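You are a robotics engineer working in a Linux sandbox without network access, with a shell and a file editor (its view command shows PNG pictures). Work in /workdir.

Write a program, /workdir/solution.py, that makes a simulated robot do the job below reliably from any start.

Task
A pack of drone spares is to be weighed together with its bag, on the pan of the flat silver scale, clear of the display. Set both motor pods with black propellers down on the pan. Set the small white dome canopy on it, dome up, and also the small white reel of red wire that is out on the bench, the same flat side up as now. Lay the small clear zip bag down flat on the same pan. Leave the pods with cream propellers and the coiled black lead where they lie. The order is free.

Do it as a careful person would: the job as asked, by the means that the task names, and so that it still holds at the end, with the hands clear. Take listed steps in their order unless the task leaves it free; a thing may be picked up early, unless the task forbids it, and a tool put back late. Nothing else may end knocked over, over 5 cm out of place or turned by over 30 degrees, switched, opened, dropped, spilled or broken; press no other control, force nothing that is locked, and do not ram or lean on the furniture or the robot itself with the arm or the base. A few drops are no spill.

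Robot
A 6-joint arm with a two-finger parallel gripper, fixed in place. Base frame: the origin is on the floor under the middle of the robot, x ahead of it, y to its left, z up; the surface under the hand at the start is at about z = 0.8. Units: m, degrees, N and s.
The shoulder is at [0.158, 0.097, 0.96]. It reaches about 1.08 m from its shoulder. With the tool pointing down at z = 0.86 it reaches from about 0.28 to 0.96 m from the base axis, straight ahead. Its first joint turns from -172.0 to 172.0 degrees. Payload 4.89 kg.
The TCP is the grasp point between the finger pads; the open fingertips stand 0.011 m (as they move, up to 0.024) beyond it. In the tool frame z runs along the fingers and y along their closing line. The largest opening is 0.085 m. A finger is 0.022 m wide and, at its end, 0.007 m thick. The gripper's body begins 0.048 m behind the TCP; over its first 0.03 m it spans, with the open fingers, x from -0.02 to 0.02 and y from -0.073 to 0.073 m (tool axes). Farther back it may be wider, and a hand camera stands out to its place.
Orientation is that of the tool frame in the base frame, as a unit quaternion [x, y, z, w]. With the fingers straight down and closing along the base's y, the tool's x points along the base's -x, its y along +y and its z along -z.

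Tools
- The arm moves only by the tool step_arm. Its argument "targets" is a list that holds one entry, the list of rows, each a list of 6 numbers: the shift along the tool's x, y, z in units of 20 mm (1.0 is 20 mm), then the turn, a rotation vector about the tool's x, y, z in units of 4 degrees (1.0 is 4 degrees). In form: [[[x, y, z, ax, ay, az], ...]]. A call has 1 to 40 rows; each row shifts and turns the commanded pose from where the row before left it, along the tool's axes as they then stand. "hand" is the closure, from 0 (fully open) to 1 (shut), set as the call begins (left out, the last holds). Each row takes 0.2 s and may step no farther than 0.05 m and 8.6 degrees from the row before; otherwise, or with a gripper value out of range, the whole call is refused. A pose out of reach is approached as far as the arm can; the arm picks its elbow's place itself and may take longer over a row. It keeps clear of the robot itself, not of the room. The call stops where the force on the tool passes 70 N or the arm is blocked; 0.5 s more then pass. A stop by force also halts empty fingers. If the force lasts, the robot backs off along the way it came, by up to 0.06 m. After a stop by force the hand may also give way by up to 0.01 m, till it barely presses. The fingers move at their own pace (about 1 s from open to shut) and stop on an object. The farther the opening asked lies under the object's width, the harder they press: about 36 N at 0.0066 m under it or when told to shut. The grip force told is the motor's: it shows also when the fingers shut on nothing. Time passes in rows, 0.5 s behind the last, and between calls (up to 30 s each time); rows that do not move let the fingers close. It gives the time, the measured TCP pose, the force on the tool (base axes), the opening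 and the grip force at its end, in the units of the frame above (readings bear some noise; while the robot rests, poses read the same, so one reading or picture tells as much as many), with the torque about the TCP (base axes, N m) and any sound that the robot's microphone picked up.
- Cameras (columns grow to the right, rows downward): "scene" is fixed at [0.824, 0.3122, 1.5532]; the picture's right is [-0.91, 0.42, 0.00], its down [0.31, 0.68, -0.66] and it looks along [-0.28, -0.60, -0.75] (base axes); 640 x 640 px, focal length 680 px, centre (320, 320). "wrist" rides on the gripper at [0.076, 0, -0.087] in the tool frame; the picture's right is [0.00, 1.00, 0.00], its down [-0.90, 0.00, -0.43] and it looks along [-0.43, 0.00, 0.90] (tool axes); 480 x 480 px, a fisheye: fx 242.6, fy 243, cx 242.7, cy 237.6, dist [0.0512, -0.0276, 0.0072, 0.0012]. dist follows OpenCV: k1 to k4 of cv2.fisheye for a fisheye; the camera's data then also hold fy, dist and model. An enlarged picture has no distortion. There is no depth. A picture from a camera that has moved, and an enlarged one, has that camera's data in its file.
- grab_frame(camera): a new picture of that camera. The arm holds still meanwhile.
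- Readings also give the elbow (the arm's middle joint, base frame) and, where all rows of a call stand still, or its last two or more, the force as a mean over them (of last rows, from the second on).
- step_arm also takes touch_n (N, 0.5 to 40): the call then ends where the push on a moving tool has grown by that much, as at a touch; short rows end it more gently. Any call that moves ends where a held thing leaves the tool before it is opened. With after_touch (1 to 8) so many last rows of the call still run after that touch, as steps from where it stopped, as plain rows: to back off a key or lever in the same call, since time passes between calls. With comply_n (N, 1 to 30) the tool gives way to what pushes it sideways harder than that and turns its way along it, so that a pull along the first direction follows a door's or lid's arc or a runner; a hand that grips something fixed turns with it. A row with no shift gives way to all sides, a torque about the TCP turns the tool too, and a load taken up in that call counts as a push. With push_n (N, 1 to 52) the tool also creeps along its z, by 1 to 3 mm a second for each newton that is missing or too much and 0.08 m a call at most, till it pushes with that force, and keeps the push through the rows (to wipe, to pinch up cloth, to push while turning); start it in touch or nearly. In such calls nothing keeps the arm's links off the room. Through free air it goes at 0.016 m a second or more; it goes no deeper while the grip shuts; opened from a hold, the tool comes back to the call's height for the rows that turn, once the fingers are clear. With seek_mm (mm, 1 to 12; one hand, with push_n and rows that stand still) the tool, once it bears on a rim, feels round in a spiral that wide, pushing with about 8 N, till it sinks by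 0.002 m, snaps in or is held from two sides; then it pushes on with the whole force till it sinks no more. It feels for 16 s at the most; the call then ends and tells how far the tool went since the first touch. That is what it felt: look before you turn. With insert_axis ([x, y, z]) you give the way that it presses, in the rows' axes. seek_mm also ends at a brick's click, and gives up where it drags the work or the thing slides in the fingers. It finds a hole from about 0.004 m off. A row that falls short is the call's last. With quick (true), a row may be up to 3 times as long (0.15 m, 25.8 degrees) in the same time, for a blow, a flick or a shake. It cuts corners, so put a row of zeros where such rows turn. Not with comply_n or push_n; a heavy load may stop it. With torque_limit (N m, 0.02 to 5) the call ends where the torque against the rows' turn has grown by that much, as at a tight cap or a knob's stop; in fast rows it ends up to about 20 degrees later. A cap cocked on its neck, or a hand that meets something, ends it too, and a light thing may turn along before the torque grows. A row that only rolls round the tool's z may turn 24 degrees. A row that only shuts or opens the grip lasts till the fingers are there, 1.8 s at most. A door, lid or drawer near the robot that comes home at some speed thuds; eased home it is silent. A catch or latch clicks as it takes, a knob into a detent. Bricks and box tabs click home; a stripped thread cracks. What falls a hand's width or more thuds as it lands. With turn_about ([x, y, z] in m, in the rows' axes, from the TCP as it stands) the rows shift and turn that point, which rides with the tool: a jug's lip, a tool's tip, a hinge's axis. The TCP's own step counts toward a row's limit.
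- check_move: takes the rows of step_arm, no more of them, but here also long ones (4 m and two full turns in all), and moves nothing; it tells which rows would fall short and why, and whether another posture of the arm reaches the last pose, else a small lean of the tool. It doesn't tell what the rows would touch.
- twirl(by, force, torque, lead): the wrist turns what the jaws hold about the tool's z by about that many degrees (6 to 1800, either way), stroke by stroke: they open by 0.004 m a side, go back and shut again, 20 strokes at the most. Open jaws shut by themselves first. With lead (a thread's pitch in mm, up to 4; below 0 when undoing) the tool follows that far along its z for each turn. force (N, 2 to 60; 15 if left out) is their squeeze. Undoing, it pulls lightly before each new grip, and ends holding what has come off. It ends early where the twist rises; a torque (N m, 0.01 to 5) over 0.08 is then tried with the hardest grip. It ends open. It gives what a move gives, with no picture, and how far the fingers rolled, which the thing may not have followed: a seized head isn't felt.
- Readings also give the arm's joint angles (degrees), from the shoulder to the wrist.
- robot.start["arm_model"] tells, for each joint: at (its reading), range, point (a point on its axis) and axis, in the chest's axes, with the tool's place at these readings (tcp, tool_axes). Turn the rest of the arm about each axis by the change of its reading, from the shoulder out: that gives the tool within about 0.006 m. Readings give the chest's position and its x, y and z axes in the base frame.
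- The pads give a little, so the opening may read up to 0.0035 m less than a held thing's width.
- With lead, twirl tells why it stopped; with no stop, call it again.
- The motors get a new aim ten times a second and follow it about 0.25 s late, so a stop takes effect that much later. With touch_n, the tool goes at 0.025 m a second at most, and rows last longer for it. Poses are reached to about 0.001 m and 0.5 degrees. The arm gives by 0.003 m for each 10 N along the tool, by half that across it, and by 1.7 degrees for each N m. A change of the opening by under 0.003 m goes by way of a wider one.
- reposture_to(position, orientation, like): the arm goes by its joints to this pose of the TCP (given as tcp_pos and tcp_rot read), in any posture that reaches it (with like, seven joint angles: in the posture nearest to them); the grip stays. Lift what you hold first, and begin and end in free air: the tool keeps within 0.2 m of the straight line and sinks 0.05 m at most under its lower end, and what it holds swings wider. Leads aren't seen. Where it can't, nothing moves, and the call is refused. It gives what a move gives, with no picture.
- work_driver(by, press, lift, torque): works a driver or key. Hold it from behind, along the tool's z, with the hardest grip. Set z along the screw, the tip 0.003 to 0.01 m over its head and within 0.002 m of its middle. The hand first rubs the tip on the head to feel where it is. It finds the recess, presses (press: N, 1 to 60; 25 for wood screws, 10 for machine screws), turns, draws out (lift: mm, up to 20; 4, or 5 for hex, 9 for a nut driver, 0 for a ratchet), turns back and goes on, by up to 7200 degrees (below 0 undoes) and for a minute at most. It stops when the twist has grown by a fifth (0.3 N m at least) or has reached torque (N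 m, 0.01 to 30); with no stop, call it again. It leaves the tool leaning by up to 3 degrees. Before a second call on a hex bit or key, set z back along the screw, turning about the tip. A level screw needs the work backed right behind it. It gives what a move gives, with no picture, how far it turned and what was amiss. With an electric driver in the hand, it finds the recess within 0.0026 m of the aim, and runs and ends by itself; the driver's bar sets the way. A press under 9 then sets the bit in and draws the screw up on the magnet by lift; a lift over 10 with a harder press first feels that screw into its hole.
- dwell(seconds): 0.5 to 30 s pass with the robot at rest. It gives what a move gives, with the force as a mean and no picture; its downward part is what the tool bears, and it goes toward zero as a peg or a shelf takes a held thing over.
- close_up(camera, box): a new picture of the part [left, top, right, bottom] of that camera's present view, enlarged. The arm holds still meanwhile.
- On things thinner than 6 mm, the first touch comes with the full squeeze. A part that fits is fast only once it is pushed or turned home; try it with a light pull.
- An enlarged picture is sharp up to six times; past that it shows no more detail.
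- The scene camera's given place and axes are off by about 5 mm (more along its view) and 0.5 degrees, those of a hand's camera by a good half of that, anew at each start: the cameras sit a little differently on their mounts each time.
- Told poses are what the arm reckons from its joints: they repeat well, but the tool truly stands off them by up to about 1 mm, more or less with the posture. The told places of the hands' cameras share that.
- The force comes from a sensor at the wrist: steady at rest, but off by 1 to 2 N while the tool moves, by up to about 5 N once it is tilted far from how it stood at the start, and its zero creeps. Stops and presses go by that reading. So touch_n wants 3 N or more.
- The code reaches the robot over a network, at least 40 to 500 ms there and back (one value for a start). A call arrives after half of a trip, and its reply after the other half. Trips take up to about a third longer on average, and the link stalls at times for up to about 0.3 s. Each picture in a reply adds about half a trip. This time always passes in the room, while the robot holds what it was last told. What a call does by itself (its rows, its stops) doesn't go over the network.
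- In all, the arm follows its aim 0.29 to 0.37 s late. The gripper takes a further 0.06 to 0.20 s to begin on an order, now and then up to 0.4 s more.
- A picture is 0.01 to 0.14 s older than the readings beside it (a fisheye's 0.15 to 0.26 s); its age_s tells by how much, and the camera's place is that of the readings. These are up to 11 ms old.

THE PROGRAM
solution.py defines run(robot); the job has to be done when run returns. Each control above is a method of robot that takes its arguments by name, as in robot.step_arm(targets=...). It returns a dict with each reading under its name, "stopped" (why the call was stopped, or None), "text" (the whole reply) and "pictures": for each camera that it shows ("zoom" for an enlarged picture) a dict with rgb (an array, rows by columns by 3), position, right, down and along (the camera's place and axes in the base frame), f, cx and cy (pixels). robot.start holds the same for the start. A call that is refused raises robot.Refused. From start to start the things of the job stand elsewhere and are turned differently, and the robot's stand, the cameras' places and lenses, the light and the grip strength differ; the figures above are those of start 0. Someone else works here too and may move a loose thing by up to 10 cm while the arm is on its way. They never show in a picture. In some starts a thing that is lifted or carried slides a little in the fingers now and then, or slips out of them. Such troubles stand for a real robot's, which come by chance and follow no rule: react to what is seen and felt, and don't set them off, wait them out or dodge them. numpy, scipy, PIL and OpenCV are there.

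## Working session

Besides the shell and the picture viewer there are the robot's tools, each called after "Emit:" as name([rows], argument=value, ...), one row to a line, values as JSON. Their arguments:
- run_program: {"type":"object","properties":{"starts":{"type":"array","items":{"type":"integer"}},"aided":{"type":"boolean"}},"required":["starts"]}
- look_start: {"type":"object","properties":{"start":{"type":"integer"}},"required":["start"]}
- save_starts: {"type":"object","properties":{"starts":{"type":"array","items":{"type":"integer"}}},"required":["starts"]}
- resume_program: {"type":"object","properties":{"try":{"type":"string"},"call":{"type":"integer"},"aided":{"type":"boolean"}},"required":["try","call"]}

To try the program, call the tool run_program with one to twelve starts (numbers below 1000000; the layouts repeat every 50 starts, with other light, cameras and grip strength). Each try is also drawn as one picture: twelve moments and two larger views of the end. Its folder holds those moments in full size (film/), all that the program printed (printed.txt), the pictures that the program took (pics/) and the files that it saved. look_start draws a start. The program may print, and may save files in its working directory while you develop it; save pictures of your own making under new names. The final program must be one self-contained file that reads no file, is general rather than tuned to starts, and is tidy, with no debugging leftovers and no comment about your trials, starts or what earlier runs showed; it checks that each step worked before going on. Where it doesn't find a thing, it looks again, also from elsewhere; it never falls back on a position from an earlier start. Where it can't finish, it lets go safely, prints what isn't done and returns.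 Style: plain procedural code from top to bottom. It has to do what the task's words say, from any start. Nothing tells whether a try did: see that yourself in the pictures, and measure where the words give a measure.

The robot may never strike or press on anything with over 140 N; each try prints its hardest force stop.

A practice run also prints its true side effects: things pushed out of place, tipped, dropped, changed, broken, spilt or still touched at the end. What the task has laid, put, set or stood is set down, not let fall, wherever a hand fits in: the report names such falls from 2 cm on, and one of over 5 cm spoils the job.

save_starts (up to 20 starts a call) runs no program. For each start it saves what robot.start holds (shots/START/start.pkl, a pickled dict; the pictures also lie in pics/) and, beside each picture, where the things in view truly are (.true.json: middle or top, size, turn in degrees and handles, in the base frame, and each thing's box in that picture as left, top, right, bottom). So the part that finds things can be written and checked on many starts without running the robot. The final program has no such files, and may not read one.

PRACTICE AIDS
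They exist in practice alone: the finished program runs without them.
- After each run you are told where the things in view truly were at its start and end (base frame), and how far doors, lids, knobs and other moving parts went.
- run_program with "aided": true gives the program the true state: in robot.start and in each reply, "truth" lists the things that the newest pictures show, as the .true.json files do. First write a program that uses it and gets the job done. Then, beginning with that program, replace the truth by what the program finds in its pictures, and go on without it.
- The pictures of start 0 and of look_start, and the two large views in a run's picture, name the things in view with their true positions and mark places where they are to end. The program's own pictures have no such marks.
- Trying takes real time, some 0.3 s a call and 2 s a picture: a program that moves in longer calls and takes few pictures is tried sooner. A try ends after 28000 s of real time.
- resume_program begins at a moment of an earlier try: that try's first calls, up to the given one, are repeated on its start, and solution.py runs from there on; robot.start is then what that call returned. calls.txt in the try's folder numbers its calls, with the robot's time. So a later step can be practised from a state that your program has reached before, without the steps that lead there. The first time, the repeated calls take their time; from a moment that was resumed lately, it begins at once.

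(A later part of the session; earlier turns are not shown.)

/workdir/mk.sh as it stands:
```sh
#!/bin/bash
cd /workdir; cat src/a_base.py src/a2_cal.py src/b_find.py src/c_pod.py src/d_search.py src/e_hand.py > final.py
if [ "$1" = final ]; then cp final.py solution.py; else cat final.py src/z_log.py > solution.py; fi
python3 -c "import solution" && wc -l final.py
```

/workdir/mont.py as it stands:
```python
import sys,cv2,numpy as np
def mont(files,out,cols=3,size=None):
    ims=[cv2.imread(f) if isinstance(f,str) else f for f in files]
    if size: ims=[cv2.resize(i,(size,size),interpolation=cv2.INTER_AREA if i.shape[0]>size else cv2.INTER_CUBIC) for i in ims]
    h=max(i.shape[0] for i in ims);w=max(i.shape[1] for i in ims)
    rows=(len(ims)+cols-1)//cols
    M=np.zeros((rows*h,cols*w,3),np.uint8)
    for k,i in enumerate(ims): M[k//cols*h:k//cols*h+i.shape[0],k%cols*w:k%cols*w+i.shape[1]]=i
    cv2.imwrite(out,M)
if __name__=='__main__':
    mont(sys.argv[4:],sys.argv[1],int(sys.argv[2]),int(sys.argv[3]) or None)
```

```bash
cd /workdir && cat src/e_hand.py src/z_log.py tv.py
```

```text
# ---------------------------------------------------------------- planning grips

def clutter(views, points):
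    """The share of the points that lie on a sharp edge in every view, so on or in some thing."""
    edgy = []
    for view in views:
        along_x, along_y = np.gradient(blur(np.log(view["rgb"] + 15.0), 1.5), axis=(0, 1))
        edges = cv2.dilate((np.hypot(along_x, along_y).max(axis=2) > 0.06).astype(np.float32), disc(17))
        edgy.append(sample(dict(view, edges=edges), points, "edges"))
    return np.min(edgy, axis=0).mean(axis=-1)


def round_grip(thing, attempt):
    """Fingers either side of the reel or the canopy, where they have most room."""
    tip = at(thing["place"], thing["ground"])
    axis = reach_axis(tip)
    slot_yaw = state["scale"]["yaw"] + (90.0 if thing["kind"] == "wire reel" else 0.0)
    finger = np.array([[across, side * (0.029 + out), -up] for side in (-1, 1) for across in (-0.012, 0.0, 0.012)
                       for up in np.arange(0.003, 0.06, 0.006) for out in np.arange(0.0, 0.012 + 0.3 * up, 0.004)])
    frames = np.array([tool_frame(yaw, axis) for yaw in np.arange(-90.0, 90.0, 10.0)])
    cost = clutter(thing["views"], finger @ frames.transpose(0, 2, 1) + tip) + np.abs(frames[:, 2, 1])
    cost = cost + 0.5 * (np.roll(cost, 1) + np.roll(cost, -1)) + 0.002 * np.abs(frames[:, 0, 1])
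    frame = frames[np.argsort(cost)[2 * (attempt // 2)]]
    return {"tip": tip, "frame": frame, "turn": wrap(slot_yaw - yaw_of(frame), 180.0), "grounded": True,
            "opening": 0.058, "squeeze": 0.037 if thing["kind"] == "wire reel" else 0.040, "held": (0.0412, 0.05)}


def pod_grip(pod, attempt):
    """Pinch the free upper end of the guard, beside its strut; if the guard is not up, the body."""
    turn, place = pod["turn"], pod["place"]
    motor = turn[:, 2]
    if turn[2, 0] > 0.3 and abs(motor[2]) < 0.45:
        strut, end = pod_points(32.9, np.sign(turn[2, 1]) * np.array([28.0, 60.0]), 24.1) @ turn.T + place
        closing, axis = motor, unit(motor * motor[2] - UP)
        out = np.cross(closing, axis)
        out *= np.sign(out @ (end - strut))
        tip = end + out * (0.0165 - out @ (end - strut)) + 0.015 * axis
        grip = {"opening": 0.015, "held": (0.0015, 0.008), "grounded": False}
    else:
        across = turn[:, 1] if abs(motor[2]) > 0.9 else np.cross(motor, UP)
        closing, axis = unit(at(across, 0.0)), -UP
        tip = place - 0.009 * motor - 0.007 * UP
        grip = {"opening": 0.024, "held": (0.004, 0.018), "grounded": False}
    tip[2] = max(tip[2], pod["ground"] + 0.002)
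    frame = tool_frame(wrap(heading(lean_to(axis).T @ closing) - 90.0, 180.0), axis)
    return dict(grip, tip=tip, frame=frame, squeeze=0.0, turn=state["scale"]["yaw"] - heading(motor))


def bag_grip(bag, attempt):
    """A narrow pinch across one corner, which leaves the rest of the film uncreased."""
    along, across = ((1, 1), (-1, -1), (1, -1), (-1, 1))[attempt % 4]
    half = np.array([SHAPES["zip bag"]["length"], SHAPES["zip bag"]["width"]]) / 2
    corner = spin(bag["yaw"]) @ at((half - 0.015 / np.sqrt(2)) * [along, across], 0.0)
    frame = tool_frame(wrap(bag["yaw"] + heading([along, across]) - 90.0, 180.0))
    turn = state["scale"]["yaw"] + 90.0 * along - bag["yaw"]
    return {"tip": at(bag["place"], bag["ground"]) + corner, "frame": frame, "turn": turn, "grounded": True,
            "opening": 0.011, "squeeze": 0.0, "held": (0.0006, 0.01)}


# ---------------------------------------------------------------- taking and setting down

def tcp_for(tip, frame, gap):
    return tip - tip_length(gap) * frame[:, 2]


def back_off(distance, stride=0.015):
    here, frame = tool_pose()
    return move((here - distance * frame[:, 2], frame, stride))


def feel_to(goal, frame):
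    """Creep toward the goal till something bears the hand. True if something does."""
    for _ in range(4):
        before = tool_pose()[0]
        if step(rows_through([(goal, frame, 0.003)]), touch_n=3.0):
            return False
        if np.linalg.norm(tool_pose()[0] - before) < 0.002:
            break
    return True


def holding(grip):
    return grip["held"][0] < finger_gap() < grip["held"][1]


def still_there(thing, grip):
    """A last look from right over the grip, since things may be moved meanwhile."""
    frame = grip["frame"]
    if not hover(at(grip["tip"], thing["ground"]) - LOOK_HEIGHT * frame[:, 2], yaw_of(frame)):
        return False
    middle = at(thing["place"], thing["ground"] + 0.008)
    views = [photograph(middle, 0.08)]
    if thing["kind"] == "black pod":
        return pod_fit(views, thing["turn"][None], thing["place"][None], 0.0015)[0] > 0.55
    found = match_outline(views, SHAPES[thing["kind"]], thing["place"], 0.07, 0.001, 3)
    return any(apart(other["place"], thing["place"]) < 0.004 and other["fit"] > 0.5 * thing["fit"] for other in found)


def close_on(grip):
    """Lower the fingers round a rigid thing and shut them. True if they hold it."""
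    frame = grip["frame"]
    goal = tcp_for(grip["tip"], frame, grip["opening"])
    move((goal - 0.065 * frame[:, 2], frame, 0.02), gap=grip["opening"])
    set_hand(grip["opening"])
    feel_to(goal + 0.003 * grip["grounded"] * frame[:, 2], frame)
    if (goal - tool_pose()[0]) @ frame[:, 2] > 0.008:
        return False
    if grip["grounded"]:
        back_off(0.001 + tip_length(grip["held"][0]) - tip_length(grip["opening"]))
    set_hand(grip["squeeze"])
    return holding(grip)


def pinch(grip):
    """Press the fingertips on the film and shut them, wider each time. True if a fold is caught."""
    frame = grip["frame"]
    over = tcp_for(grip["tip"], frame, 0.0) + 0.012 * UP
    for opening in grip["opening"] + np.array([0.0, 0.002, 0.005]):
        move((over, frame, 0.02), gap=opening)
        set_hand(opening)
        if not feel_to(over - 0.02 * UP, frame):
            return False
        step(STILL * 5, gap=0.0, push_n=10.0)
        grip.update(at=tool_pose()[0], opening=opening)
        back_off(0.01)
        if holding(grip):
            return True
    return False


def carry(thing, grip, slot):
    """Take what is held over its slot and lower it till the pan bears it. False if it is lost."""
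    here, frame = grip.get("at", tool_pose()[0]), tool_pose()[1]
    turned = spin(grip["turn"]) @ frame
    goal = pan_point(slot) + spin(grip["turn"]) @ (here - at(thing["place"], thing["ground"]))
    if thing["kind"] == "zip bag":
        height = goal[2] + 0.08
        drag = 0.025 * unit(at(pan_point(slot) - goal, 0.0))     # the hanging end lands first
        legs = [(at(here, height), frame, 0.015), (at(goal + drag, height), turned, 0.025),
                (goal + 0.01 * UP, turned, 0.008)]
    else:
        height = goal[2] + 0.05
        legs = [(at(here, height), frame, 0.012), (at(goal, height), turned, 0.025),
                (goal + 0.025 * UP, turned, 0.012)]
    for leg in legs:
        if not move(leg) or not holding(grip):
            return False
    feel_to(goal - 0.005 * UP, turned)
    return holding(grip)


def release(thing, grip):
    if thing["kind"] == "zip bag":
        set_hand(grip["opening"] + 0.002, push_n=4.0)
    else:
        set_hand(grip["opening"])
    back_off(0.05, 0.008)


def transfer(thing, slot, attempt):
    """One go at bringing a thing to its slot. Returns the spot where it should be looked for next."""
    plan = {"zip bag": bag_grip, "black pod": pod_grip}.get(thing["kind"], round_grip)
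    grip = plan(thing, attempt)
    if not still_there(thing, grip):
        return thing["place"]
    if not (pinch(grip) if thing["kind"] == "zip bag" else close_on(grip)):
        set_hand(grip["opening"])
        back_off(0.06)
        return thing["place"]
    state["cleared"].append(thing["place"])
    offset = at(thing["place"] - tool_pose()[0], 0.0) @ tool_pose()[1]
    if carry(thing, grip, slot):
        spot = pan_point(slot)
        release(thing, grip)
        return spot
    here, frame = tool_pose()
    if holding(grip):
        feel_to(at(here, BENCH), frame)
        release(thing, grip)
    return here + frame @ offset


# ---------------------------------------------------------------- the job

def in_place(thing, slot):
    near = apart(thing["place"], pan_point(slot)) < (0.018 if thing["kind"] == "black pod" else 0.01)
    if thing["kind"] == "zip bag":
        return near and abs(wrap(thing["yaw"] - state["scale"]["yaw"] - 90.0, 180.0)) < 15.0
    return near


def bring(number, placed):
    """See to it that one slot holds its thing, and note its place. True if that was seen."""
    kind, slot = SLOTS[number]
    hint = placed.pop(number, None)
    taken = [place for other, place in placed.items() if SLOTS[other][0] == kind]
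    for attempt in range(8):
        thing = locate(kind, hint, taken)
        if thing is None:
            return False
        if in_place(thing, slot):
            placed[number] = thing["place"]
            return True
        hint = transfer(thing, slot, attempt)
    return False


def do_job():
    """Returns what is not done."""
    survey()
    if not calibrate():
        return ["anything: the camera could not be measured"]
    placed = {}
    for turn, number in enumerate(2 * list(range(len(SLOTS)))):
        if turn <= len(SLOTS) and not find_scale():
            return ["the scale was not found"]
        bring(number, placed)
    return [kind for number, (kind, _) in enumerate(SLOTS) if number not in placed]


def run(robot):
    begin(robot)
    undone = do_job()
    hover(np.array([0.5, -0.25, BENCH + SURVEY_HEIGHT]), 0.0)
    print("Not done: " + ", ".join(undone) if undone else "All five things are on the pan.")


# ---- development logging (not part of the final file)
import pickle as _pk, time as _tm
_N = [0]
def _t(): return '[%5.1f]' % state['reading']['time_s']
def _f(th):
    if not th: return 'None'
    p = th['place']; s = '%s fit %.2f like %.2f' % (np.round(p, 4).tolist(), th['fit'], th.get('likeness', -1))
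    if state['scale']: s += ' pan %s' % np.round(on_pan(p) * 1000).astype(int).tolist()
    if 'turn' in th: s += ' hd %.0f up %s' % (heading(th['turn'][:, 2]), np.round(th['turn'][2], 2).tolist())
    elif th.get('kind') == 'zip bag': s += ' yaw %.1f' % th['yaw']
    return s
def _wrap(name, show):
    f = globals()[name]
    def g(*a, **k):
        r = f(*a, **k); m = show(r, *a, **k)
        if m: print(_t(), name, m)
        return r
    globals()[name] = g
def _save(tag, views):
    _N[0] += 1
    _pk.dump({'scale': state['scale'], 'views': [{a: (b.astype(np.uint8) if a in ('rgb', 'free') else b) for a, b in v.items() if a not in ('black', 'line', 'detail', 'hard')} for v in views]}, open('v%02d_%s.pkl' % (_N[0], tag.replace(' ', '')), 'wb'))
    return 'v%02d' % _N[0]
_last = []
_wrap('pods_in', lambda r, *a: _last.extend(r))
_wrap('outlines_in', lambda r, *a: _last.extend(r))
def _rec(r, kind, views):
    rest = [t for t in distinct(_last, 0.012) if all(apart(t['place'], q['place']) > 0.012 for q in r)]; _last.clear()
    return '%s %s: %s || next %s' % (_save(kind, views), kind, ' | '.join(_f(t) for t in r), _f(rest[0]) if rest else '')
_wrap('recognise', _rec)
def _cand(r, kind, *a):
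    s = ' | '.join('%s %.2f' % (np.round(on_pan(t['place']) * 1000).astype(int).tolist(), t['score']) for t in distinct(_last, 0.04)[:4]); _last.clear(); return kind + ' ' + s
_wrap('candidates', _cand)
_wrap('survey', lambda r: _save('survey', state['survey']))
_wrap('mount_error', lambda r, m: '%s %s left %.2f n %d' % (np.round(r[0][:3] * 1000, 1), np.round(np.degrees(r[0][3:]), 2), r[1] * 1000, sum(len(x[1]) for x in m)))
_wrap('scale_near', lambda r, s: '%s %s' % (r, state['scale'] and (np.round(state['scale']['pan'], 4).tolist(), round(state['scale']['yaw'], 1))))
_wrap('still_there', lambda r, t, g: '%s yaw %.0f lean %.0f turn %.0f' % (r, yaw_of(g['frame']), np.degrees(np.arccos(min(1, -g['frame'][2, 2]))), g['turn']))
_wrap('feel_to', lambda r, g, f: '%s short %.1f mm gap %.4f' % (r, (tool_pose()[0][2] - g[2]) * 1000, finger_gap()))
for _n in ('close_on', 'pinch', 'carry'): _wrap(_n, lambda r, *a: '%s gap %.4f grip %.0f' % (r, finger_gap(), state['reading']['grip_force']))
def _step(r, rows, gap=None, **o):
    R = state['reading']; m = ''
    if not r and not ('touch_n' in o and 'as was asked' in str(R['stopped'])): m += 'STOPPED %s at %s gap %.4f' % (R['stopped'], R['tcp_pos'], R['finger_gap'])
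    for l in R['text'].splitlines():
        if 'sound' in l.lower() or 'thud' in l: m += ' ' + l
    return m
_wrap('step', _step)
def _truth(r, thing, *a):
    T = state['robot'].grab_frame(camera='wrist').get('truth') if 'truth' in state['robot'].start else None
    if T: return ' ; '.join('%s %s %s' % (t['name'][:9], t['centre'], (t['lies_open'], t['top_z']) if 'lies_open' in t else t['tilt']) for t in T if thing['kind'].split()[-1] in t['name'] and 'cream' not in t['name'])
_wrap('transfer', _truth)
import pickle,sys,glob,time,numpy as np,cv2
from mont import mont
STARTS=[4,12,13,16,18,21,30,33,55,77]
def load(s,run='011'):
    V=pickle.load(open(f'runs/{run}_start{s}/views.pkl','rb'))
    T=V.pop('truth')
    for v in V.values():
        v['rgb']=v['rgb'].astype(np.float32); v['free']=v['free'].astype(np.float32)
    return V,T
def th(T,n): return [t for t in T if n in t['name']]
def bgr(x): return np.clip(x,0,255).astype(np.uint8)[...,::-1].copy()
import json
def true_place(s,T,n):
    L=[t for t in T if n in t['name'] and 'centre' in t and 'tare' not in t['name']]
    if not L:
        L=[t for t in json.load(open(f'shots/{s%50}/pics/000_scene.true.json'))['things'] if n in t['name'] and 'centre' in t and 'tare' not in t['name']]
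    return np.array(L[0]['centre']) if L else None
def lv(run,n):
    f=glob.glob(f'runs/{run}/v{n:02d}_*.pkl')[0]; D=pickle.load(open(f,'rb'))
    for v in D['views']: v['rgb']=v['rgb'].astype(np.float32); v['free']=v['free'].astype(np.float32)
    return D['scale'],D['views']
```

```bash
cd /workdir && ./mk.sh
```

```text
932 final.py
```

Emit:
run_program(starts=[0,4,12,13], aided=true)

```text
start 0: the program ran to its end; ended at 700 s after 398 calls; force stops 0; side effects: none; picture: runs/013_start0/film.png
truly, at the start (base frame, m): black anticlockwise motor pod middle [0.842, -0.026, 0.818], turned 178.0 degrees; bench scale pan top [0.578, -0.2, 0.818], turned -90.0 degrees; black anticlockwise motor pod middle [0.789, 0.016, 0.821], turned 87.0 degrees; drone canopy middle [0.818, -0.089, 0.809], turned -90.0 degrees; wire reel middle [0.551, -0.471, 0.811], turned 58.0 degrees; zip bag middle [0.567, -0.016, 0.804], its own corners [[0.522, 0.017, 0.805], [0.516, -0.041, 0.806], [0.61, -0.05, 0.804], [0.615, 0.008, 0.805]], 100% lying open; bench scale tare button middle [0.474, -0.255, 0.819], slid to -0.0 (shut 0.0, open 0.002); bench scale middle [0.56, -0.2, 0.809], turned -90.0 degrees; arm card middle [0.732, -0.174, 0.801], turned -88.0 degrees; throttle dial middle [0.8, -0.37, 0.852], turned to 0.0 degrees (shut 0.0, open 120.0); flight cell middle [0.718, -0.496, 0.804], turned -7.0 degrees; thrust stand middle [0.83, -0.33, 0.846], turned -90.0 degrees; micro plug middle [0.678, -0.044, 0.802], turned -93.0 degrees; thrust stand switch middle [0.866, -0.282, 0.841], turned to 0.0 degrees (shut 0.0, open 24.0); charging lead middle [0.707, -0.03, 0.801]; flight cell middle [0.71, -0.552, 0.804], turned 6.0 degrees
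truly, at the end (base frame, m): black anticlockwise motor pod middle [0.623, -0.244, 0.836], turned -86.0 degrees; bench scale pan top [0.578, -0.2, 0.818], turned -90.0 degrees; black anticlockwise motor pod middle [0.623, -0.172, 0.839], turned 51.0 degrees; drone canopy middle [0.604, -0.198, 0.827], turned -31.0 degrees; wire reel middle [0.532, -0.252, 0.829], turned 138.0 degrees; zip bag middle [0.546, -0.166, 0.826], its own corners [[0.571, -0.198, 0.838], [0.529, -0.211, 0.829], [0.522, -0.134, 0.819], [0.561, -0.134, 0.828]], 73% lying open; bench scale tare button middle [0.474, -0.255, 0.819], slid to -0.0 (shut 0.0, open 0.002); bench scale middle [0.56, -0.2, 0.809], turned -90.0 degrees; propeller middle [0.64, -0.235, 0.823], turned to -0.0 degrees (shut 0.0, open 360.0); propeller middle [0.639, -0.16, 0.823], turned to -0.2 degrees (shut 0.0, open 360.0); arm card middle [0.732, -0.174, 0.801], turned -88.0 degrees; micro plug middle [0.678, -0.044, 0.802], turned -93.0 degrees; throttle dial middle [0.8, -0.37, 0.852], turned to 0.0 degrees (shut 0.0, open 120.0); charging lead middle [0.707, -0.03, 0.801]; USB plug middle [0.718, -0.026, 0.803], turned -124.0 degrees; thrust stand middle [0.83, -0.33, 0.846], turned -90.0 degrees
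truly, parts that move: bench scale tare button slides from 0 (shut) to 2 (open) mm: -0 at the start, -0 to -0 on the way, -0 at the end; throttle dial turns from 0 (shut) to 120 (open) degrees: 0 at the start, 0 to 0 on the way, 0 at the end; thrust stand switch turns from 0 (shut) to 24 (open) degrees: 0 at the start, 0 to 0 on the way, 0 at the end; propeller turns from 0 (shut) to 360 (open) degrees: 0 at the start, 0 to 0 on the way, 0 at the end; guide cover turns from 0 (shut) to 178 (open) degrees: -0 at the start, -0 to -0 on the way, -0 at the end; propeller turns from 0 (shut) to 360 (open) degrees: 0 at the start, 0 to 0 on the way, 0 at the end; propeller turns from 0 (shut) to 360 (open) degrees: 1.3 at the start, 1.3 to 1.3 on the way, 1.3 at the end; propeller turns from 0 (shut) to 360 (open) degrees: 0 at the start, 0 to 0 on the way, 0 at the end
m gap 0.0101
[515.8] feel_to True short 9.0 mm gap 0.0128
[526.1] feel_to True short 8.6 mm gap 0.0160
[529.9] pinch False gap 0.0000 grip 29
[534.0] transfer zip bag [0.531, -0.16, 0.826] (0.76, 0.836)
[542.2] recognise v18 zip bag: [0.5335, -0.1563, 0.822] fit 0.44 like 0.78 pan [-45, 43] yaw 73.7 || next [0.5464, -0.1769, 0.822] fit 0.28 like 0.69 pan [-32, 23]
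[548.6] still_there False yaw -61 lean 0 turn -164
[548.6] transfer zip bag [0.531, -0.16, 0.826] (0.76, 0.836)
[556.7] recognise v19 zip bag: [0.5336, -0.1565, 0.822] fit 0.45 like 0.78 pan [-44, 43] yaw 73.7 || next [0.5464, -0.1763, 0.822] fit 0.28 like 0.71 pan [-32, 23]
[561.9] still_there True yaw 29 lean 0 turn 16
[570.0] feel_to True short 8.8 mm gap 0.0105
[579.2] feel_to True short 8.8 mm gap 0.0128
[589.1] feel_to True short 8.8 mm gap 0.0160
[592.6] pinch False gap 0.0000 grip 29
[596.7] transfer zip bag [0.529, -0.167, 0.826] (0.76, 0.836)
[604.0] recognise v20 zip bag: [0.5323, -0.1614, 0.822] fit 0.40 like 0.82 pan [-46, 38] yaw 65.6 || next [0.497, -0.1788, 0.822] fit 0.30 like 0.61 pan [-81, 21]
[610.0] still_there True yaw 21 lean 0 turn -156
[618.0] feel_to True short 8.9 mm gap 0.0107
[626.0] pinch True gap 0.0017 grip 8
[639.1] feel_to True short 5.1 mm gap 0.0017
[639.1] carry True gap 0.0017 grip 8
[643.4] transfer zip bag [0.546, -0.166, 0.826] (0.73, 0.838)
[653.6] recognise v21 zip bag: [0.5491, -0.1658, 0.822] fit 0.41 like 0.82 pan [-29, 34] yaw 90.1 || next [0.5329, -0.1826, 0.822] fit 0.24 like 0.66 pan [-45, 17]
[658.6] still_there False yaw -45 lean 0 turn -0
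[658.6] transfer zip bag [0.546, -0.166, 0.826] (0.73, 0.838)
[666.1] recognise v22 zip bag: [0.55, -0.1628, 0.822] fit 0.39 like 0.83 pan [-28, 37] yaw -90.0 || next [0.5333, -0.181, 0.822] fit 0.25 like 0.67 pan [-45, 19]
[671.5] still_there False yaw -45 lean 0 turn -0
[671.5] transfer zip bag [0.546, -0.166, 0.826] (0.73, 0.838)
[678.8] recognise v23 wire reel: [0.5329, -0.2509, 0.84] fit 0.97 like 1.00 pan [-45, -51] || next [0.4728, -0.2517, 0.84] fit 0.38 like 0.70 pan [-105, -52]
[684.8] recognise v24 canopy: [0.6048, -0.1975, 0.825] fit 0.93 like 1.00 pan [27, 2] || next [0.5339, -0.2507, 0.825] fit 0.64 like 0.70 pan [-44, -51]
[690.9] recognise v25 black pod: [0.6204, -0.2356, 0.8265] fit 0.82 like 0.97 pan [42, -36] hd 0 up [0.77, -0.63, -0.1] || next 
[696.7] recognise v26 black pod: [0.6195, -0.1599, 0.8259] fit 0.81 like 0.97 pan [41, 40] hd -0 up [0.77, -0.63, -0.08] || next 
Not done: zip bag

start 4: the program ran to its end; ended at 800 s after 446 calls; force stops 0; side effects: none; picture: runs/013_start4/film.png
truly, at the start (base frame, m): black anticlockwise motor pod middle [0.942, -0.076, 0.818], turned 178.0 degrees; bench scale pan top [0.678, -0.25, 0.818], turned -90.0 degrees; black anticlockwise motor pod middle [0.889, -0.034, 0.821], turned 87.0 degrees; drone canopy middle [1.02, -0.04, 0.809], turned 95.0 degrees; wire reel middle [0.681, -0.388, 0.811], turned -163.0 degrees; zip bag middle [0.666, -0.067, 0.804], its own corners [[0.622, -0.033, 0.805], [0.616, -0.091, 0.806], [0.71, -0.1, 0.804], [0.715, -0.042, 0.805]], 100% lying open; bench scale tare button middle [0.574, -0.305, 0.819], slid to -0.0 (shut 0.0, open 0.002); bench scale middle [0.66, -0.25, 0.809], turned -90.0 degrees
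truly, at the end (base frame, m): black anticlockwise motor pod middle [0.724, -0.295, 0.836], turned -65.0 degrees; bench scale pan top [0.678, -0.25, 0.818], turned -90.0 degrees; black anticlockwise motor pod middle [0.722, -0.222, 0.839], turned 51.0 degrees; drone canopy middle [0.692, -0.252, 0.827], turned 96.0 degrees; wire reel middle [0.631, -0.303, 0.829], turned 117.0 degrees; zip bag middle [0.64, -0.227, 0.824], its own corners [[0.611, -0.274, 0.822], [0.669, -0.274, 0.831], [0.668, -0.18, 0.822], [0.617, -0.185, 0.82]], 95% lying open; bench scale tare button middle [0.574, -0.305, 0.819], slid to -0.0 (shut 0.0, open 0.002); bench scale middle [0.66, -0.25, 0.809], turned -90.0 degrees; propeller middle [0.736, -0.281, 0.823], turned to 2.2 degrees (shut 0.0, open 360.0); propeller middle [0.739, -0.209, 0.823], turned to -0.6 degrees (shut 0.0, open 360.0); micro plug middle [0.778, -0.094, 0.802], turned -93.0 degrees; arm card middle [0.831, -0.225, 0.801], turned -88.0 degrees
truly, parts that move: bench scale tare button slides from 0 (shut) to 2 (open) mm: -0 at the start, -0 to -0 on the way, -0 at the end; guide cover turns from 0 (shut) to 178 (open) degrees: -0 at the start, -0 to -0 on the way, -0 at the end; propeller turns from 0 (shut) to 360 (open) degrees: 0 at the start, 0 to 1.8 on the way, 0 at the end; propeller turns from 0 (shut) to 360 (open) degrees: 0 at the start, 0 to 0 on the way, 0 at the end; propeller turns from 0 (shut) to 360 (open) degrees: 1.3 at the start, 1.3 to 1.3 on the way, 1.3 at the end; throttle dial turns from 0 (shut) to 120 (open) degrees: 0 at the start, 0 to 0 on the way, 0 at the end; charger mode slider slides from 0 (shut) to 32 (open) mm: 0 at the start, 0 to 0 on the way, 0 at the end; charger start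 key slides from 0 (shut) to 2 (open) mm: -0 at the start, -0 to -0 on the way, -0 at the end
[359, 216] || next [0.9822, -0.0704, 0.807] fit 0.27 like 1.00 pan [306, 178]
[636.4] still_there True yaw -0 lean 26 turn 0
[647.1] feel_to True short 7.5 mm gap 0.0580
[650.7] close_on True gap 0.0413 grip 3
[652.0] step STOPPED stopped in row 3: the held thing left the tool; the commanded pose is now the measured one at [1.0216, -0.0324, 0.8351] gap 0.0400
[652.0] carry False gap 0.0400 grip 0
[652.0] transfer drone can [1.038, -0.033, 0.809] 0
[661.7] recognise v25 canopy: [1.0379, -0.0316, 0.807] fit 0.96 like 1.00 pan [362, 217] || next [1.0947, -0.136, 0.807] fit 0.32 like 0.70 pan [418, 112]
[664.2] still_there True yaw 10 lean 27 turn -10
[674.8] feel_to True short 9.8 mm gap 0.0580
[678.4] close_on True gap 0.0420 grip 6
[687.0] step STOPPED stopped in row 3: the held thing left the tool; the commanded pose is now the measured one at [0.6805, -0.2466, 0.8724] gap 0.0396
[687.0] carry False gap 0.0396 grip 0
[687.0] transfer drone can [0.698, -0.235, 0.827] 0
[696.2] recognise v26 canopy: [0.6981, -0.2352, 0.825] fit 0.90 like 1.00 pan [21, 15] || next [0.632, -0.3025, 0.825] fit 0.68 like 0.70 pan [-45, -53]
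[698.8] still_there True yaw 10 lean 0 turn -10
[709.8] feel_to True short 2.9 mm gap 0.0580
[717.9] close_on True gap 0.0496 grip 27
[727.8] feel_to True short 4.7 mm gap 0.0488
[727.8] carry True gap 0.0488 grip 25
[732.6] transfer drone can [0.692, -0.252, 0.827] 0
[740.6] recognise v27 canopy: [0.6911, -0.252, 0.825] fit 0.92 like 1.00 pan [14, -2] || next [0.6319, -0.3026, 0.825] fit 0.70 like 0.70 pan [-45, -53]
[747.9] recognise v28 black pod: [0.7164, -0.2887, 0.8256] fit 0.82 like 1.00 pan [39, -39] hd 22 up [0.77, -0.63, -0.1] | [0.7209, -0.2305, 0.8249] fit 0.82 like 0.97 pan [44, 19] hd -5 up [0.76, -0.65, -0.07] || next 
[755.3] recognise v29 black pod: [0.7206, -0.2303, 0.8255] fit 0.77 like 0.97 pan [44, 19] hd -6 up [0.76, -0.64, -0.1] || next [0.7266, -0.2552, 0.824] fit 0.43 like 0.53 pan [50, -6] hd 123 up [0.77, -0.63, -0.08]
[759.8] still_there True yaw 84 lean 6 turn 6
[769.6] feel_to False short -0.5 mm gap 0.0152
[771.8] close_on True gap 0.0032 grip 28
[781.5] feel_to True short 4.4 mm gap 0.0032
[781.5] carry True gap 0.0032 grip 28
[786.3] transfer black ant [0.724, -0.295, 0.836] 95 ; black ant [0.722, -0.222, 0.839] 95 ; white clo [0.878, -0.098, 0.816] 64
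[796.3] recognise v30 black pod: [0.718, -0.2097, 0.8251] fit 0.74 like 0.96 pan [41, 40] hd 1 up [0.77, -0.64, -0.07] || next 
All five things are on the pan.

start 12: the program ran to its end; ended at 371 s after 210 calls; force stops 0; side effects: none; picture: runs/013_start12/film.png
truly, at the start (base frame, m): black anticlockwise motor pod middle [0.842, -0.126, 0.818], turned 178.0 degrees; bench scale pan top [0.578, -0.3, 0.818], turned -90.0 degrees; black anticlockwise motor pod middle [0.789, -0.084, 0.821], turned 87.0 degrees; drone canopy middle [0.818, -0.189, 0.809], turned -90.0 degrees; wire reel middle [0.517, -0.502, 0.811], turned -1.0 degrees; zip bag middle [0.567, -0.116, 0.804], its own corners [[0.522, -0.083, 0.805], [0.516, -0.141, 0.806], [0.61, -0.15, 0.804], [0.615, -0.092, 0.805]], 100% lying open; bench scale tare button middle [0.474, -0.355, 0.819], slid to -0.0 (shut 0.0, open 0.002); bench scale middle [0.56, -0.3, 0.809], turned -90.0 degrees
truly, at the end (base frame, m): black anticlockwise motor pod middle [0.621, -0.348, 0.836], turned -86.0 degrees; bench scale pan top [0.578, -0.3, 0.818], turned -90.0 degrees; black anticlockwise motor pod middle [0.624, -0.272, 0.839], turned 51.0 degrees; drone canopy middle [0.595, -0.3, 0.827], turned -20.0 degrees; wire reel middle [0.533, -0.353, 0.829], turned 80.0 degrees; zip bag middle [0.544, -0.276, 0.823], its own corners [[0.511, -0.321, 0.824], [0.568, -0.326, 0.832], [0.577, -0.233, 0.823], [0.524, -0.232, 0.819]], 98% lying open; bench scale middle [0.56, -0.3, 0.809], turned -90.0 degrees; bench scale tare button middle [0.474, -0.355, 0.819], slid to -0.0 (shut 0.0, open 0.002); propeller middle [0.64, -0.259, 0.823], turned to -0.7 degrees (shut 0.0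, open 360.0); propeller middle [0.638, -0.34, 0.823], turned to 1.5 degrees (shut 0.0, open 360.0); micro plug middle [0.678, -0.144, 0.802], turned -93.0 degrees; arm card middle [0.732, -0.274, 0.801], turned -88.0 degrees; charging lead middle [0.707, -0.13, 0.801]; USB plug middle [0.718, -0.126, 0.803], turned -124.0 degrees; white clockwise motor pod middle [0.778, -0.148, 0.816], turned -63.0 degrees; propeller middle [0.786, -0.127, 0.821], turned to 0.0 degrees (shut 0.0, open 360.0)
truly, parts that move: bench scale tare button slides from 0 (shut) to 2 (open) mm: -0 at the start, -0 to -0 on the way, -0 at the end; guide cover turns from 0 (shut) to 178 (open) degrees: -0 at the start, -0 to -0 on the way, -0 at the end; propeller turns from 0 (shut) to 360 (open) degrees: 1.3 at the start, 1.3 to 1.3 on the way, 1.3 at the end; propeller turns from 0 (shut) to 360 (open) degrees: 0 at the start, 0 to 0 on the way, 0 at the end; propeller turns from 0 (shut) to 360 (open) degrees: 0 at the start, 0 to 0 on the way, 0 at the end; throttle dial turns from 0 (shut) to 120 (open) degrees: 0 at the start, 0 to 0 on the way, 0 at the end; charger mode slider slides from 0 (shut) to 32 (open) mm: 0 at the start, 0 to 0 on the way, 0 at the end; thrust stand switch turns from 0 (shut) to 24 (open) degrees: 0 at the start, 0 to 0 on the way, 0 at the end
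1, 222] 1.08 | [-80, -91] 0.85 | [447, 528] 0.82
[231.2] recognise v08 black pod: [0.8507, -0.1247, 0.8067] fit 0.69 like 0.87 pan [272, 176] hd -97 up [0.77, -0.63, -0.08] || next [0.8026, -0.0777, 0.8194] fit 0.40 like 0.60 pan [224, 223] hd -57 up [0.38, 0.92, -0.04]
[234.8] still_there True yaw -7 lean 5 turn 97
[243.6] feel_to False short 1.1 mm gap 0.0144
[245.7] close_on True gap 0.0032 grip 34
[257.4] feel_to True short 4.0 mm gap 0.0032
[257.4] carry True gap 0.0032 grip 34
[261.9] transfer black ant [0.621, -0.348, 0.836] 95 ; black ant [0.789, -0.084, 0.821] 91
[271.0] recognise v09 black pod: [0.6182, -0.3412, 0.8255] fit 0.67 like 0.97 pan [40, -40] hd 0 up [0.78, -0.62, -0.09] || next 
[273.1] scale_near True ([0.5785, -0.3011, 0.818], np.float64(0.0))
[273.1] candidates black pod [272, 176] 1.21 | [221, 222] 1.08 | [-80, -91] 0.85 | [447, 528] 0.82
[285.7] recognise v10 black pod: [0.7828, -0.0739, 0.8068] fit 0.74 like 0.91 pan [204, 227] hd 19 up [0.75, -0.66, -0.02] || next [0.8023, -0.0875, 0.8055] fit 0.47 like 0.60 pan [224, 214] hd 153 up [0.76, -0.65, -0.03]
[291.1] still_there True yaw -71 lean 1 turn -19
[299.6] feel_to False short -0.8 mm gap 0.0144
[301.9] close_on True gap 0.0032 grip 34
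[313.6] feel_to True short 3.9 mm gap 0.0032
[313.6] carry True gap 0.0032 grip 34
[317.9] transfer black ant [0.621, -0.348, 0.836] 95 ; black ant [0.624, -0.272, 0.839] 95 ; white clo [0.778, -0.148, 0.816] 64
[327.0] recognise v11 black pod: [0.6211, -0.2606, 0.8249] fit 0.68 like 0.97 pan [43, 40] hd -0 up [0.76, -0.64, -0.1] || next 
[329.6] scale_near True ([0.5785, -0.3011, 0.818], np.float64(0.0))
[341.0] recognise v12 zip bag: [0.5457, -0.2782, 0.822] fit 0.45 like 0.88 pan [-33, 23] yaw 84.8 || next [0.5432, -0.3082, 0.822] fit 0.27 like 0.84 pan [-35, -7]
[349.8] recognise v13 wire reel: [0.5341, -0.3539, 0.84] fit 0.98 like 1.00 pan [-44, -53] || next [0.4733, -0.3543, 0.84] fit 0.41 like 0.70 pan [-105, -53]
[356.1] recognise v14 canopy: [0.5957, -0.3008, 0.825] fit 0.95 like 1.00 pan [17, 0] || next [0.5352, -0.3535, 0.825] fit 0.64 like 0.70 pan [-43, -52]
[362.4] recognise v15 black pod: [0.6186, -0.3414, 0.8251] fit 0.68 like 0.97 pan [40, -40] hd -1 up [0.79, -0.61, -0.09] || next 
[368.3] recognise v16 black pod: [0.6209, -0.2605, 0.8254] fit 0.68 like 0.96 pan [42, 40] hd -0 up [0.77, -0.63, -0.08] || next [0.6384, -0.2467, 0.8262] fit 0.36 like 0.46 pan [60, 54] hd -148 up [0.73, 0.67, -0.12]
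All five things are on the pan.

start 13: the program ran to its end; ended at 754 s after 533 calls; force stops 0; side effects: canopy tipped; drone canopy was let fall 5 cm into its place; picture: runs/013_start13/film.png
truly, at the start (base frame, m): black anticlockwise motor pod middle [0.892, -0.076, 0.818], turned 178.0 degrees; bench scale pan top [0.628, -0.25, 0.818], turned -90.0 degrees; black anticlockwise motor pod middle [0.839, -0.034, 0.821], turned 87.0 degrees; drone canopy middle [0.965, -0.107, 0.809], turned -94.0 degrees; wire reel middle [0.582, -0.546, 0.811], turned -152.0 degrees; zip bag middle [0.616, -0.066, 0.804], its own corners [[0.572, -0.033, 0.805], [0.566, -0.091, 0.806], [0.66, -0.1, 0.804], [0.665, -0.042, 0.805]], 100% lying open; arm card middle [0.747, 0.034, 0.804], turned 177.0 degrees; guide cover middle [0.81, 0.04, 0.803], turned to -0.0 degrees (shut 0.0, open 178.0); charging lead middle [0.757, -0.08, 0.801]; build guide middle [0.81, 0.04, 0.802], turned -86.0 degrees; USB plug middle [0.768, -0.076, 0.803], turned -124.0 degrees; parts list middle [0.815, 0.039, 0.8], its own corners [[0.737, 0.087, 0.8], [0.744, -0.02, 0.8], [0.894, -0.01, 0.8], [0.886, 0.098, 0.8]], 100% lying open; arm card middle [0.841, 0.031, 0.806], turned 180.0 degrees; arm card middle [0.847, 0.041, 0.804], turned -180.0 degrees; white clockwise motor pod middle [0.828, -0.098, 0.816], turned -63.0 degrees; propeller middle [0.851, -0.016, 0.806], turned to 1.3 degrees (shut 0.0, open 360.0)
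truly, at the end (base frame, m): black anticlockwise motor pod middle [0.676, -0.295, 0.836], turned -104.0 degrees; bench scale pan top [0.628, -0.25, 0.818], turned -90.0 degrees; black anticlockwise motor pod middle [0.674, -0.222, 0.839], turned 51.0 degrees; drone canopy middle [0.712, -0.303, 0.83], turned 153.0 degrees; wire reel middle [0.581, -0.302, 0.829], turned -62.0 degrees; zip bag middle [0.593, -0.225, 0.824], its own corners [[0.567, -0.274, 0.822], [0.624, -0.27, 0.832], [0.616, -0.176, 0.828], [0.572, -0.187, 0.822]], 93% lying open; bench scale tare button middle [0.524, -0.305, 0.819], slid to -0.0 (shut 0.0, open 0.002); bench scale middle [0.61, -0.25, 0.809], turned -90.0 degrees; propeller middle [0.696, -0.286, 0.831], turned to -37.5 degrees (shut 0.0, open 360.0); propeller middle [0.69, -0.21, 0.823], turned to -0.2 degrees (shut 0.0, open 360.0); arm card middle [0.781, -0.225, 0.801], turned -88.0 degrees; charging lead middle [0.757, -0.08, 0.801]; USB plug middle [0.768, -0.076, 0.803], turned -124.0 degrees
truly, parts that move: guide cover turns from 0 (shut) to 178 (open) degrees: -0 at the start, -0 to -0 on the way, -0 at the end; propeller turns from 0 (shut) to 360 (open) degrees: 1.3 at the start, -37.6 to 9.3 on the way, -37.5 at the end; bench scale tare button slides from 0 (shut) to 2 (open) mm: -0 at the start, -0 to -0 on the way, -0 at the end; propeller turns from 0 (shut) to 360 (open) degrees: 0 at the start, 0 to 0 on the way, 0 at the end; propeller turns from 0 (shut) to 360 (open) degrees: 1.3 at the start, 1.3 to 1.3 on the way, 1.3 at the end; propeller turns from 0 (shut) to 360 (open) degrees: 0 at the start, 0 to 0 on the way, 0 at the end; throttle dial turns from 0 (shut) to 120 (open) degrees: 0 at the start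, 0 to 0 on the way, 0 at the end; charger mode slider slides from 0 (shut) to 32 (open) mm: 0 at the start, 0 to 0 on the way, 0 at the end
white clo [0.828, -0.098, 0.816] 64
[578.6] recognise v32 black pod: [0.67, -0.2113, 0.8253] fit 0.70 like 0.97 pan [43, 40] hd -1 up [0.77, -0.63, -0.1] || next [0.6787, -0.2261, 0.8252] fit 0.42 like 0.58 pan [51, 25] hd 128 up [0.77, -0.63, -0.14]
[581.3] scale_near True ([0.6273, -0.2511, 0.818], np.float64(0.0))
[591.4] recognise v33 zip bag: [0.5944, -0.2283, 0.822] fit 0.43 like 0.98 pan [-33, 23] yaw -86.5 || next [0.5823, -0.2451, 0.822] fit 0.29 like 0.73 pan [-45, 6]
[601.7] recognise v34 wire reel: [0.5812, -0.3029, 0.84] fit 0.98 like 1.00 pan [-46, -52] || next [0.5214, -0.3038, 0.84] fit 0.37 like 0.70 pan [-106, -53]
[601.7] candidates canopy [71, -50] 0.61 | [-47, -48] 0.45 | [427, -73] 0.41 | [-107, 59] 0.28
[610.2] recognise v35 canopy:  || next [0.7173, -0.3009, 0.825] fit 0.46 like 0.70 pan [90, -50]
[628.5] survey v36
[628.5] candidates canopy [123, 360] 0.54 | [425, -71] 0.40 | [-38, -43] 0.38 | [318, -356] 0.35
[640.0] recognise v37 canopy:  || next [0.7517, 0.1129, 0.807] fit 0.31 like 1.00 pan [124, 364]
[647.4] recognise v38 canopy:  || next [0.5838, -0.3037, 0.825] fit 0.63 like 0.70 pan [-44, -53]
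[665.1] survey v39
[665.1] candidates canopy [123, 360] 0.53 | [429, -74] 0.39 | [38, 75] 0.38 | [-107, 48] 0.36
[676.6] recognise v40 canopy:  || next [0.7515, 0.1128, 0.807] fit 0.32 like 1.00 pan [124, 364]
[683.6] recognise v41 canopy:  || next [0.7411, -0.2235, 0.807] fit 0.23 like 0.70 pan [114, 28]
[690.0] recognise v42 canopy:  || next [0.5398, -0.241, 0.825] fit 0.20 like 1.00 pan [-88, 10]
[707.6] survey v43
[707.6] candidates canopy [248, -171] 0.83 | [-48, -48] 0.45 | [-107, 59] 0.28 | [27, -65] 0.22
[717.4] recognise v44 canopy:  || next [0.8656, -0.4304, 0.807] fit 0.31 like 0.00 pan [238, -179]
[724.4] recognise v45 canopy:  || next [0.584, -0.3057, 0.825] fit 0.59 like 0.70 pan [-43, -55]
[730.6] recognise v46 canopy:  || next [0.5216, -0.19, 0.825] fit 0.41 like 0.70 pan [-106, 61]
[737.4] recognise v47 canopy:  || next [0.7179, -0.3059, 0.825] fit 0.52 like 0.70 pan [91, -55]
[744.1] recognise v48 black pod: [0.6758, -0.2842, 0.8286] fit 0.70 like 0.89 pan [48, -33] hd -7 up [0.52, -0.82, 0.23] || next [0.6792, -0.2321, 0.8271] fit 0.42 like 0.08 pan [52, 19] hd -9 up [0.56, 0.74, 0.37]
[750.6] recognise v49 black pod: [0.6699, -0.2114, 0.8254] fit 0.70 like 0.97 pan [43, 40] hd 0 up [0.77, -0.64, -0.09] || next [0.6791, -0.2248, 0.8248] fit 0.41 like 0.42 pan [52, 26] hd 129 up [0.79, -0.61, -0.12]
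Not done: canopy
```

```bash
cd /workdir && cut -c1-230 runs/013_start0/printed.txt | head -70
```

```text
[ 17.2] survey v01
[ 30.3] mount_error [ 0.4  0.6 -4.9] [ 0.15  0.02 -0.24] left 0.09 n 1758
[ 35.4] scale_near True ([0.5781, -0.1999, 0.818], np.float64(-0.0))
[ 35.4] candidates zip bag [-12, 184] 0.64 | [-206, -135] 0.27 | [445, 105] 0.26 | [161, -552] 0.20
[ 52.7] recognise v02 zip bag: [0.5667, -0.0157, 0.804] fit 0.66 like 0.97 pan [-11, 184] yaw -5.1 || next [0.5492, 0.0036, 0.804] fit 0.34 like 0.57 pan [-29, 203]
[ 59.0] still_there True yaw -50 lean 0 turn 95
[ 66.9] feel_to True short 9.0 mm gap 0.0107
[ 74.7] pinch True gap 0.0017 grip 6
[ 87.0] feel_to True short 5.1 mm gap 0.0013
[ 87.0] carry True gap 0.0013 grip 6
[ 91.5] transfer zip bag [0.508, -0.096, 0.816] (0.9, 0.831)
[ 99.4] recognise v03 zip bag:  || next [0.5165, -0.1016, 0.804] fit 0.27 like 0.72 pan [-62, 98]
[106.8] candidates zip bag [-69, 107] 0.40 | [-204, -3] 0.07 | [-100, 15] 0.05 | [-83, -36] 0.01
[114.4] recognise v04 zip bag: [0.5091, -0.0958, 0.804] fit 0.43 like 0.95 pan [-69, 104] yaw -41.5 || next [0.4832, -0.097, 0.804] fit 0.29 like 0.69 pan [-95, 103]
[119.8] still_there True yaw -86 lean 0 turn -49
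[127.5] feel_to True short 9.1 mm gap 0.0105
[135.4] pinch True gap 0.0017 grip 11
[146.3] feel_to True short 4.9 mm gap 0.0017
[146.3] carry True gap 0.0017 grip 11
[150.8] transfer zip bag [0.543, -0.177, 0.825] (0.88, 0.832)
[161.0] recognise v05 zip bag: [0.5455, -0.1767, 0.822] fit 0.46 like 0.94 pan [-33, 23] yaw -87.8 || next [0.5331, -0.1968, 0.822] fit 0.33 like 0.66 pan [-45, 3]
[165.5] scale_near True ([0.5781, -0.1998, 0.818], np.float64(-0.0))
[165.5] candidates wire reel [-26, -270] 0.93 | [405, 113] 0.42 | [-107, 36] 0.31 | [67, -73] 0.25
[178.2] recognise v06 wire reel: [0.5518, -0.4701, 0.822] fit 0.97 like 1.00 pan [-26, -270] || next [0.6146, -0.5412, 0.822] fit 0.19 like 0.00 pan [37, -341]
[180.3] still_there True yaw 10 lean 0 turn 80
[190.9] feel_to True short 3.2 mm gap 0.0584
[194.4] close_on True gap 0.0433 grip 27
[205.3] feel_to True short 5.2 mm gap 0.0433
[205.3] carry True gap 0.0433 grip 28
[209.8] transfer wire reel [0.532, -0.252, 0.829] 0
[218.9] recognise v07 wire reel: [0.533, -0.251, 0.84] fit 0.97 like 1.00 pan [-45, -51] || next [0.4725, -0.2519, 0.84] fit 0.37 like 0.70 pan [-106, -52]
[221.0] scale_near True ([0.5781, -0.1998, 0.818], np.float64(-0.0))
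[221.0] candidates canopy [241, 111] 0.97 | [-20, -270] 0.62 | [417, 110] 0.42 | [-110, 72] 0.39
[233.8] recognise v08 canopy: [0.8192, -0.0878, 0.807] fit 0.97 like 1.00 pan [241, 112] || next [0.8606, -0.0685, 0.807] fit 0.23 like 0.70 pan [283, 131]
[237.4] still_there True yaw -70 lean 0 turn 70
[248.0] feel_to True short 3.1 mm gap 0.0580
[251.5] close_on True gap 0.0468 grip 35
[262.3] feel_to True short 5.6 mm gap 0.0456
[262.3] carry True gap 0.0456 grip 22
[266.8] transfer drone can [0.597, -0.199, 0.827] 0
[273.7] recognise v09 canopy: [0.5979, -0.1972, 0.825] fit 0.95 like 1.00 pan [20, 3] || next [0.5334, -0.2507, 0.825] fit 0.62 like 0.70 pan [-45, -51]
[276.0] scale_near True ([0.5781, -0.1998, 0.818], np.float64(-0.0))
[276.0] candidates black pod [271, 176] 1.31 | [205, 228] 1.20 | [105, 172] 1.05 | [460, -157] 0.96
[288.4] recognise v10 black pod: [0.8499, -0.0233, 0.8063] fit 0.81 like 0.97 pan [272, 176] hd -97 up [0.81, -0.58, -0.09] || next [0.7798, 0.0241, 0.8211] fit 0.65 like 0.71 pan [202, 224] hd 18 up [-0.82, -0.36, 0.45]
[291.7] still_there True yaw -7 lean 5 turn 97
[300.3] feel_to False short 1.4 mm gap 0.0151
[302.5] close_on True gap 0.0032 grip 31
[314.3] feel_to True short 4.3 mm gap 0.0032
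[314.3] carry True gap 0.0032 grip 31
[318.6] transfer black ant [0.623, -0.244, 0.836] 95 ; black ant [0.789, 0.016, 0.821] 91
[327.4] recognise v11 black pod: [0.6207, -0.2356, 0.8258] fit 0.83 like 0.97 pan [43, -36] hd 0 up [0.77, -0.63, -0.09] || next 
[329.4] scale_near True ([0.5781, -0.1998, 0.818], np.float64(-0.0))
[329.4] candidates black pod [271, 176] 1.31 | [205, 228] 1.20 | [105, 172] 1.05 | [460, -157] 0.96
[342.0] recognise v12 black pod: [0.7827, 0.0278, 0.808] fit 0.81 like 0.98 pan [205, 228] hd 18 up [0.74, -0.67, -0.03] || next [0.7987, 0.0224, 0.8053] fit 0.51 like 0.60 pan [221, 222] hd 153 up [0.79, -0.61, -0.02]
[346.9] still_there True yaw -72 lean 2 turn -18
[355.4] feel_to False short -0.9 mm gap 0.0145
[357.4] close_on True gap 0.0032 grip 31
[368.6] feel_to True short 4.1 mm gap 0.0032
[368.6] carry True gap 0.0032 grip 31
[373.1] transfer black ant [0.623, -0.244, 0.836] 95 ; black ant [0.623, -0.172, 0.839] 95 ; white clo [0.778, -0.048, 0.816] 64
[381.9] recognise v13 black pod: [0.6201, -0.1597, 0.8255] fit 0.80 like 0.97 pan [42, 40] hd -1 up [0.77, -0.63, -0.06] || next 
[384.6] scale_near True ([0.578, -0.1998, 0.818], np.float64(-0.0))
[394.7] recognise v14 zip bag: [0.5448, -0.1661, 0.822] fit 0.41 like 0.78 pan [-33, 34] yaw -88.8 || next [0.546, -0.196, 0.822] fit 0.28 like 0.76 pan [-32, 4]
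[399.8] still_there True yaw 46 lean 0 turn 179
[405.5] feel_to True short 20.8 mm gap 0.0107
[415.7] feel_to True short 8.7 mm gap 0.0128
[419.5] pinch True gap 0.0013 grip 36
[433.6] feel_to True short 5.3 mm gap 0.0013
[433.6] carry True gap 0.0013 grip 36
[438.1] transfer zip bag [0.541, -0.166, 0.825] (0.79, 0.838)
```

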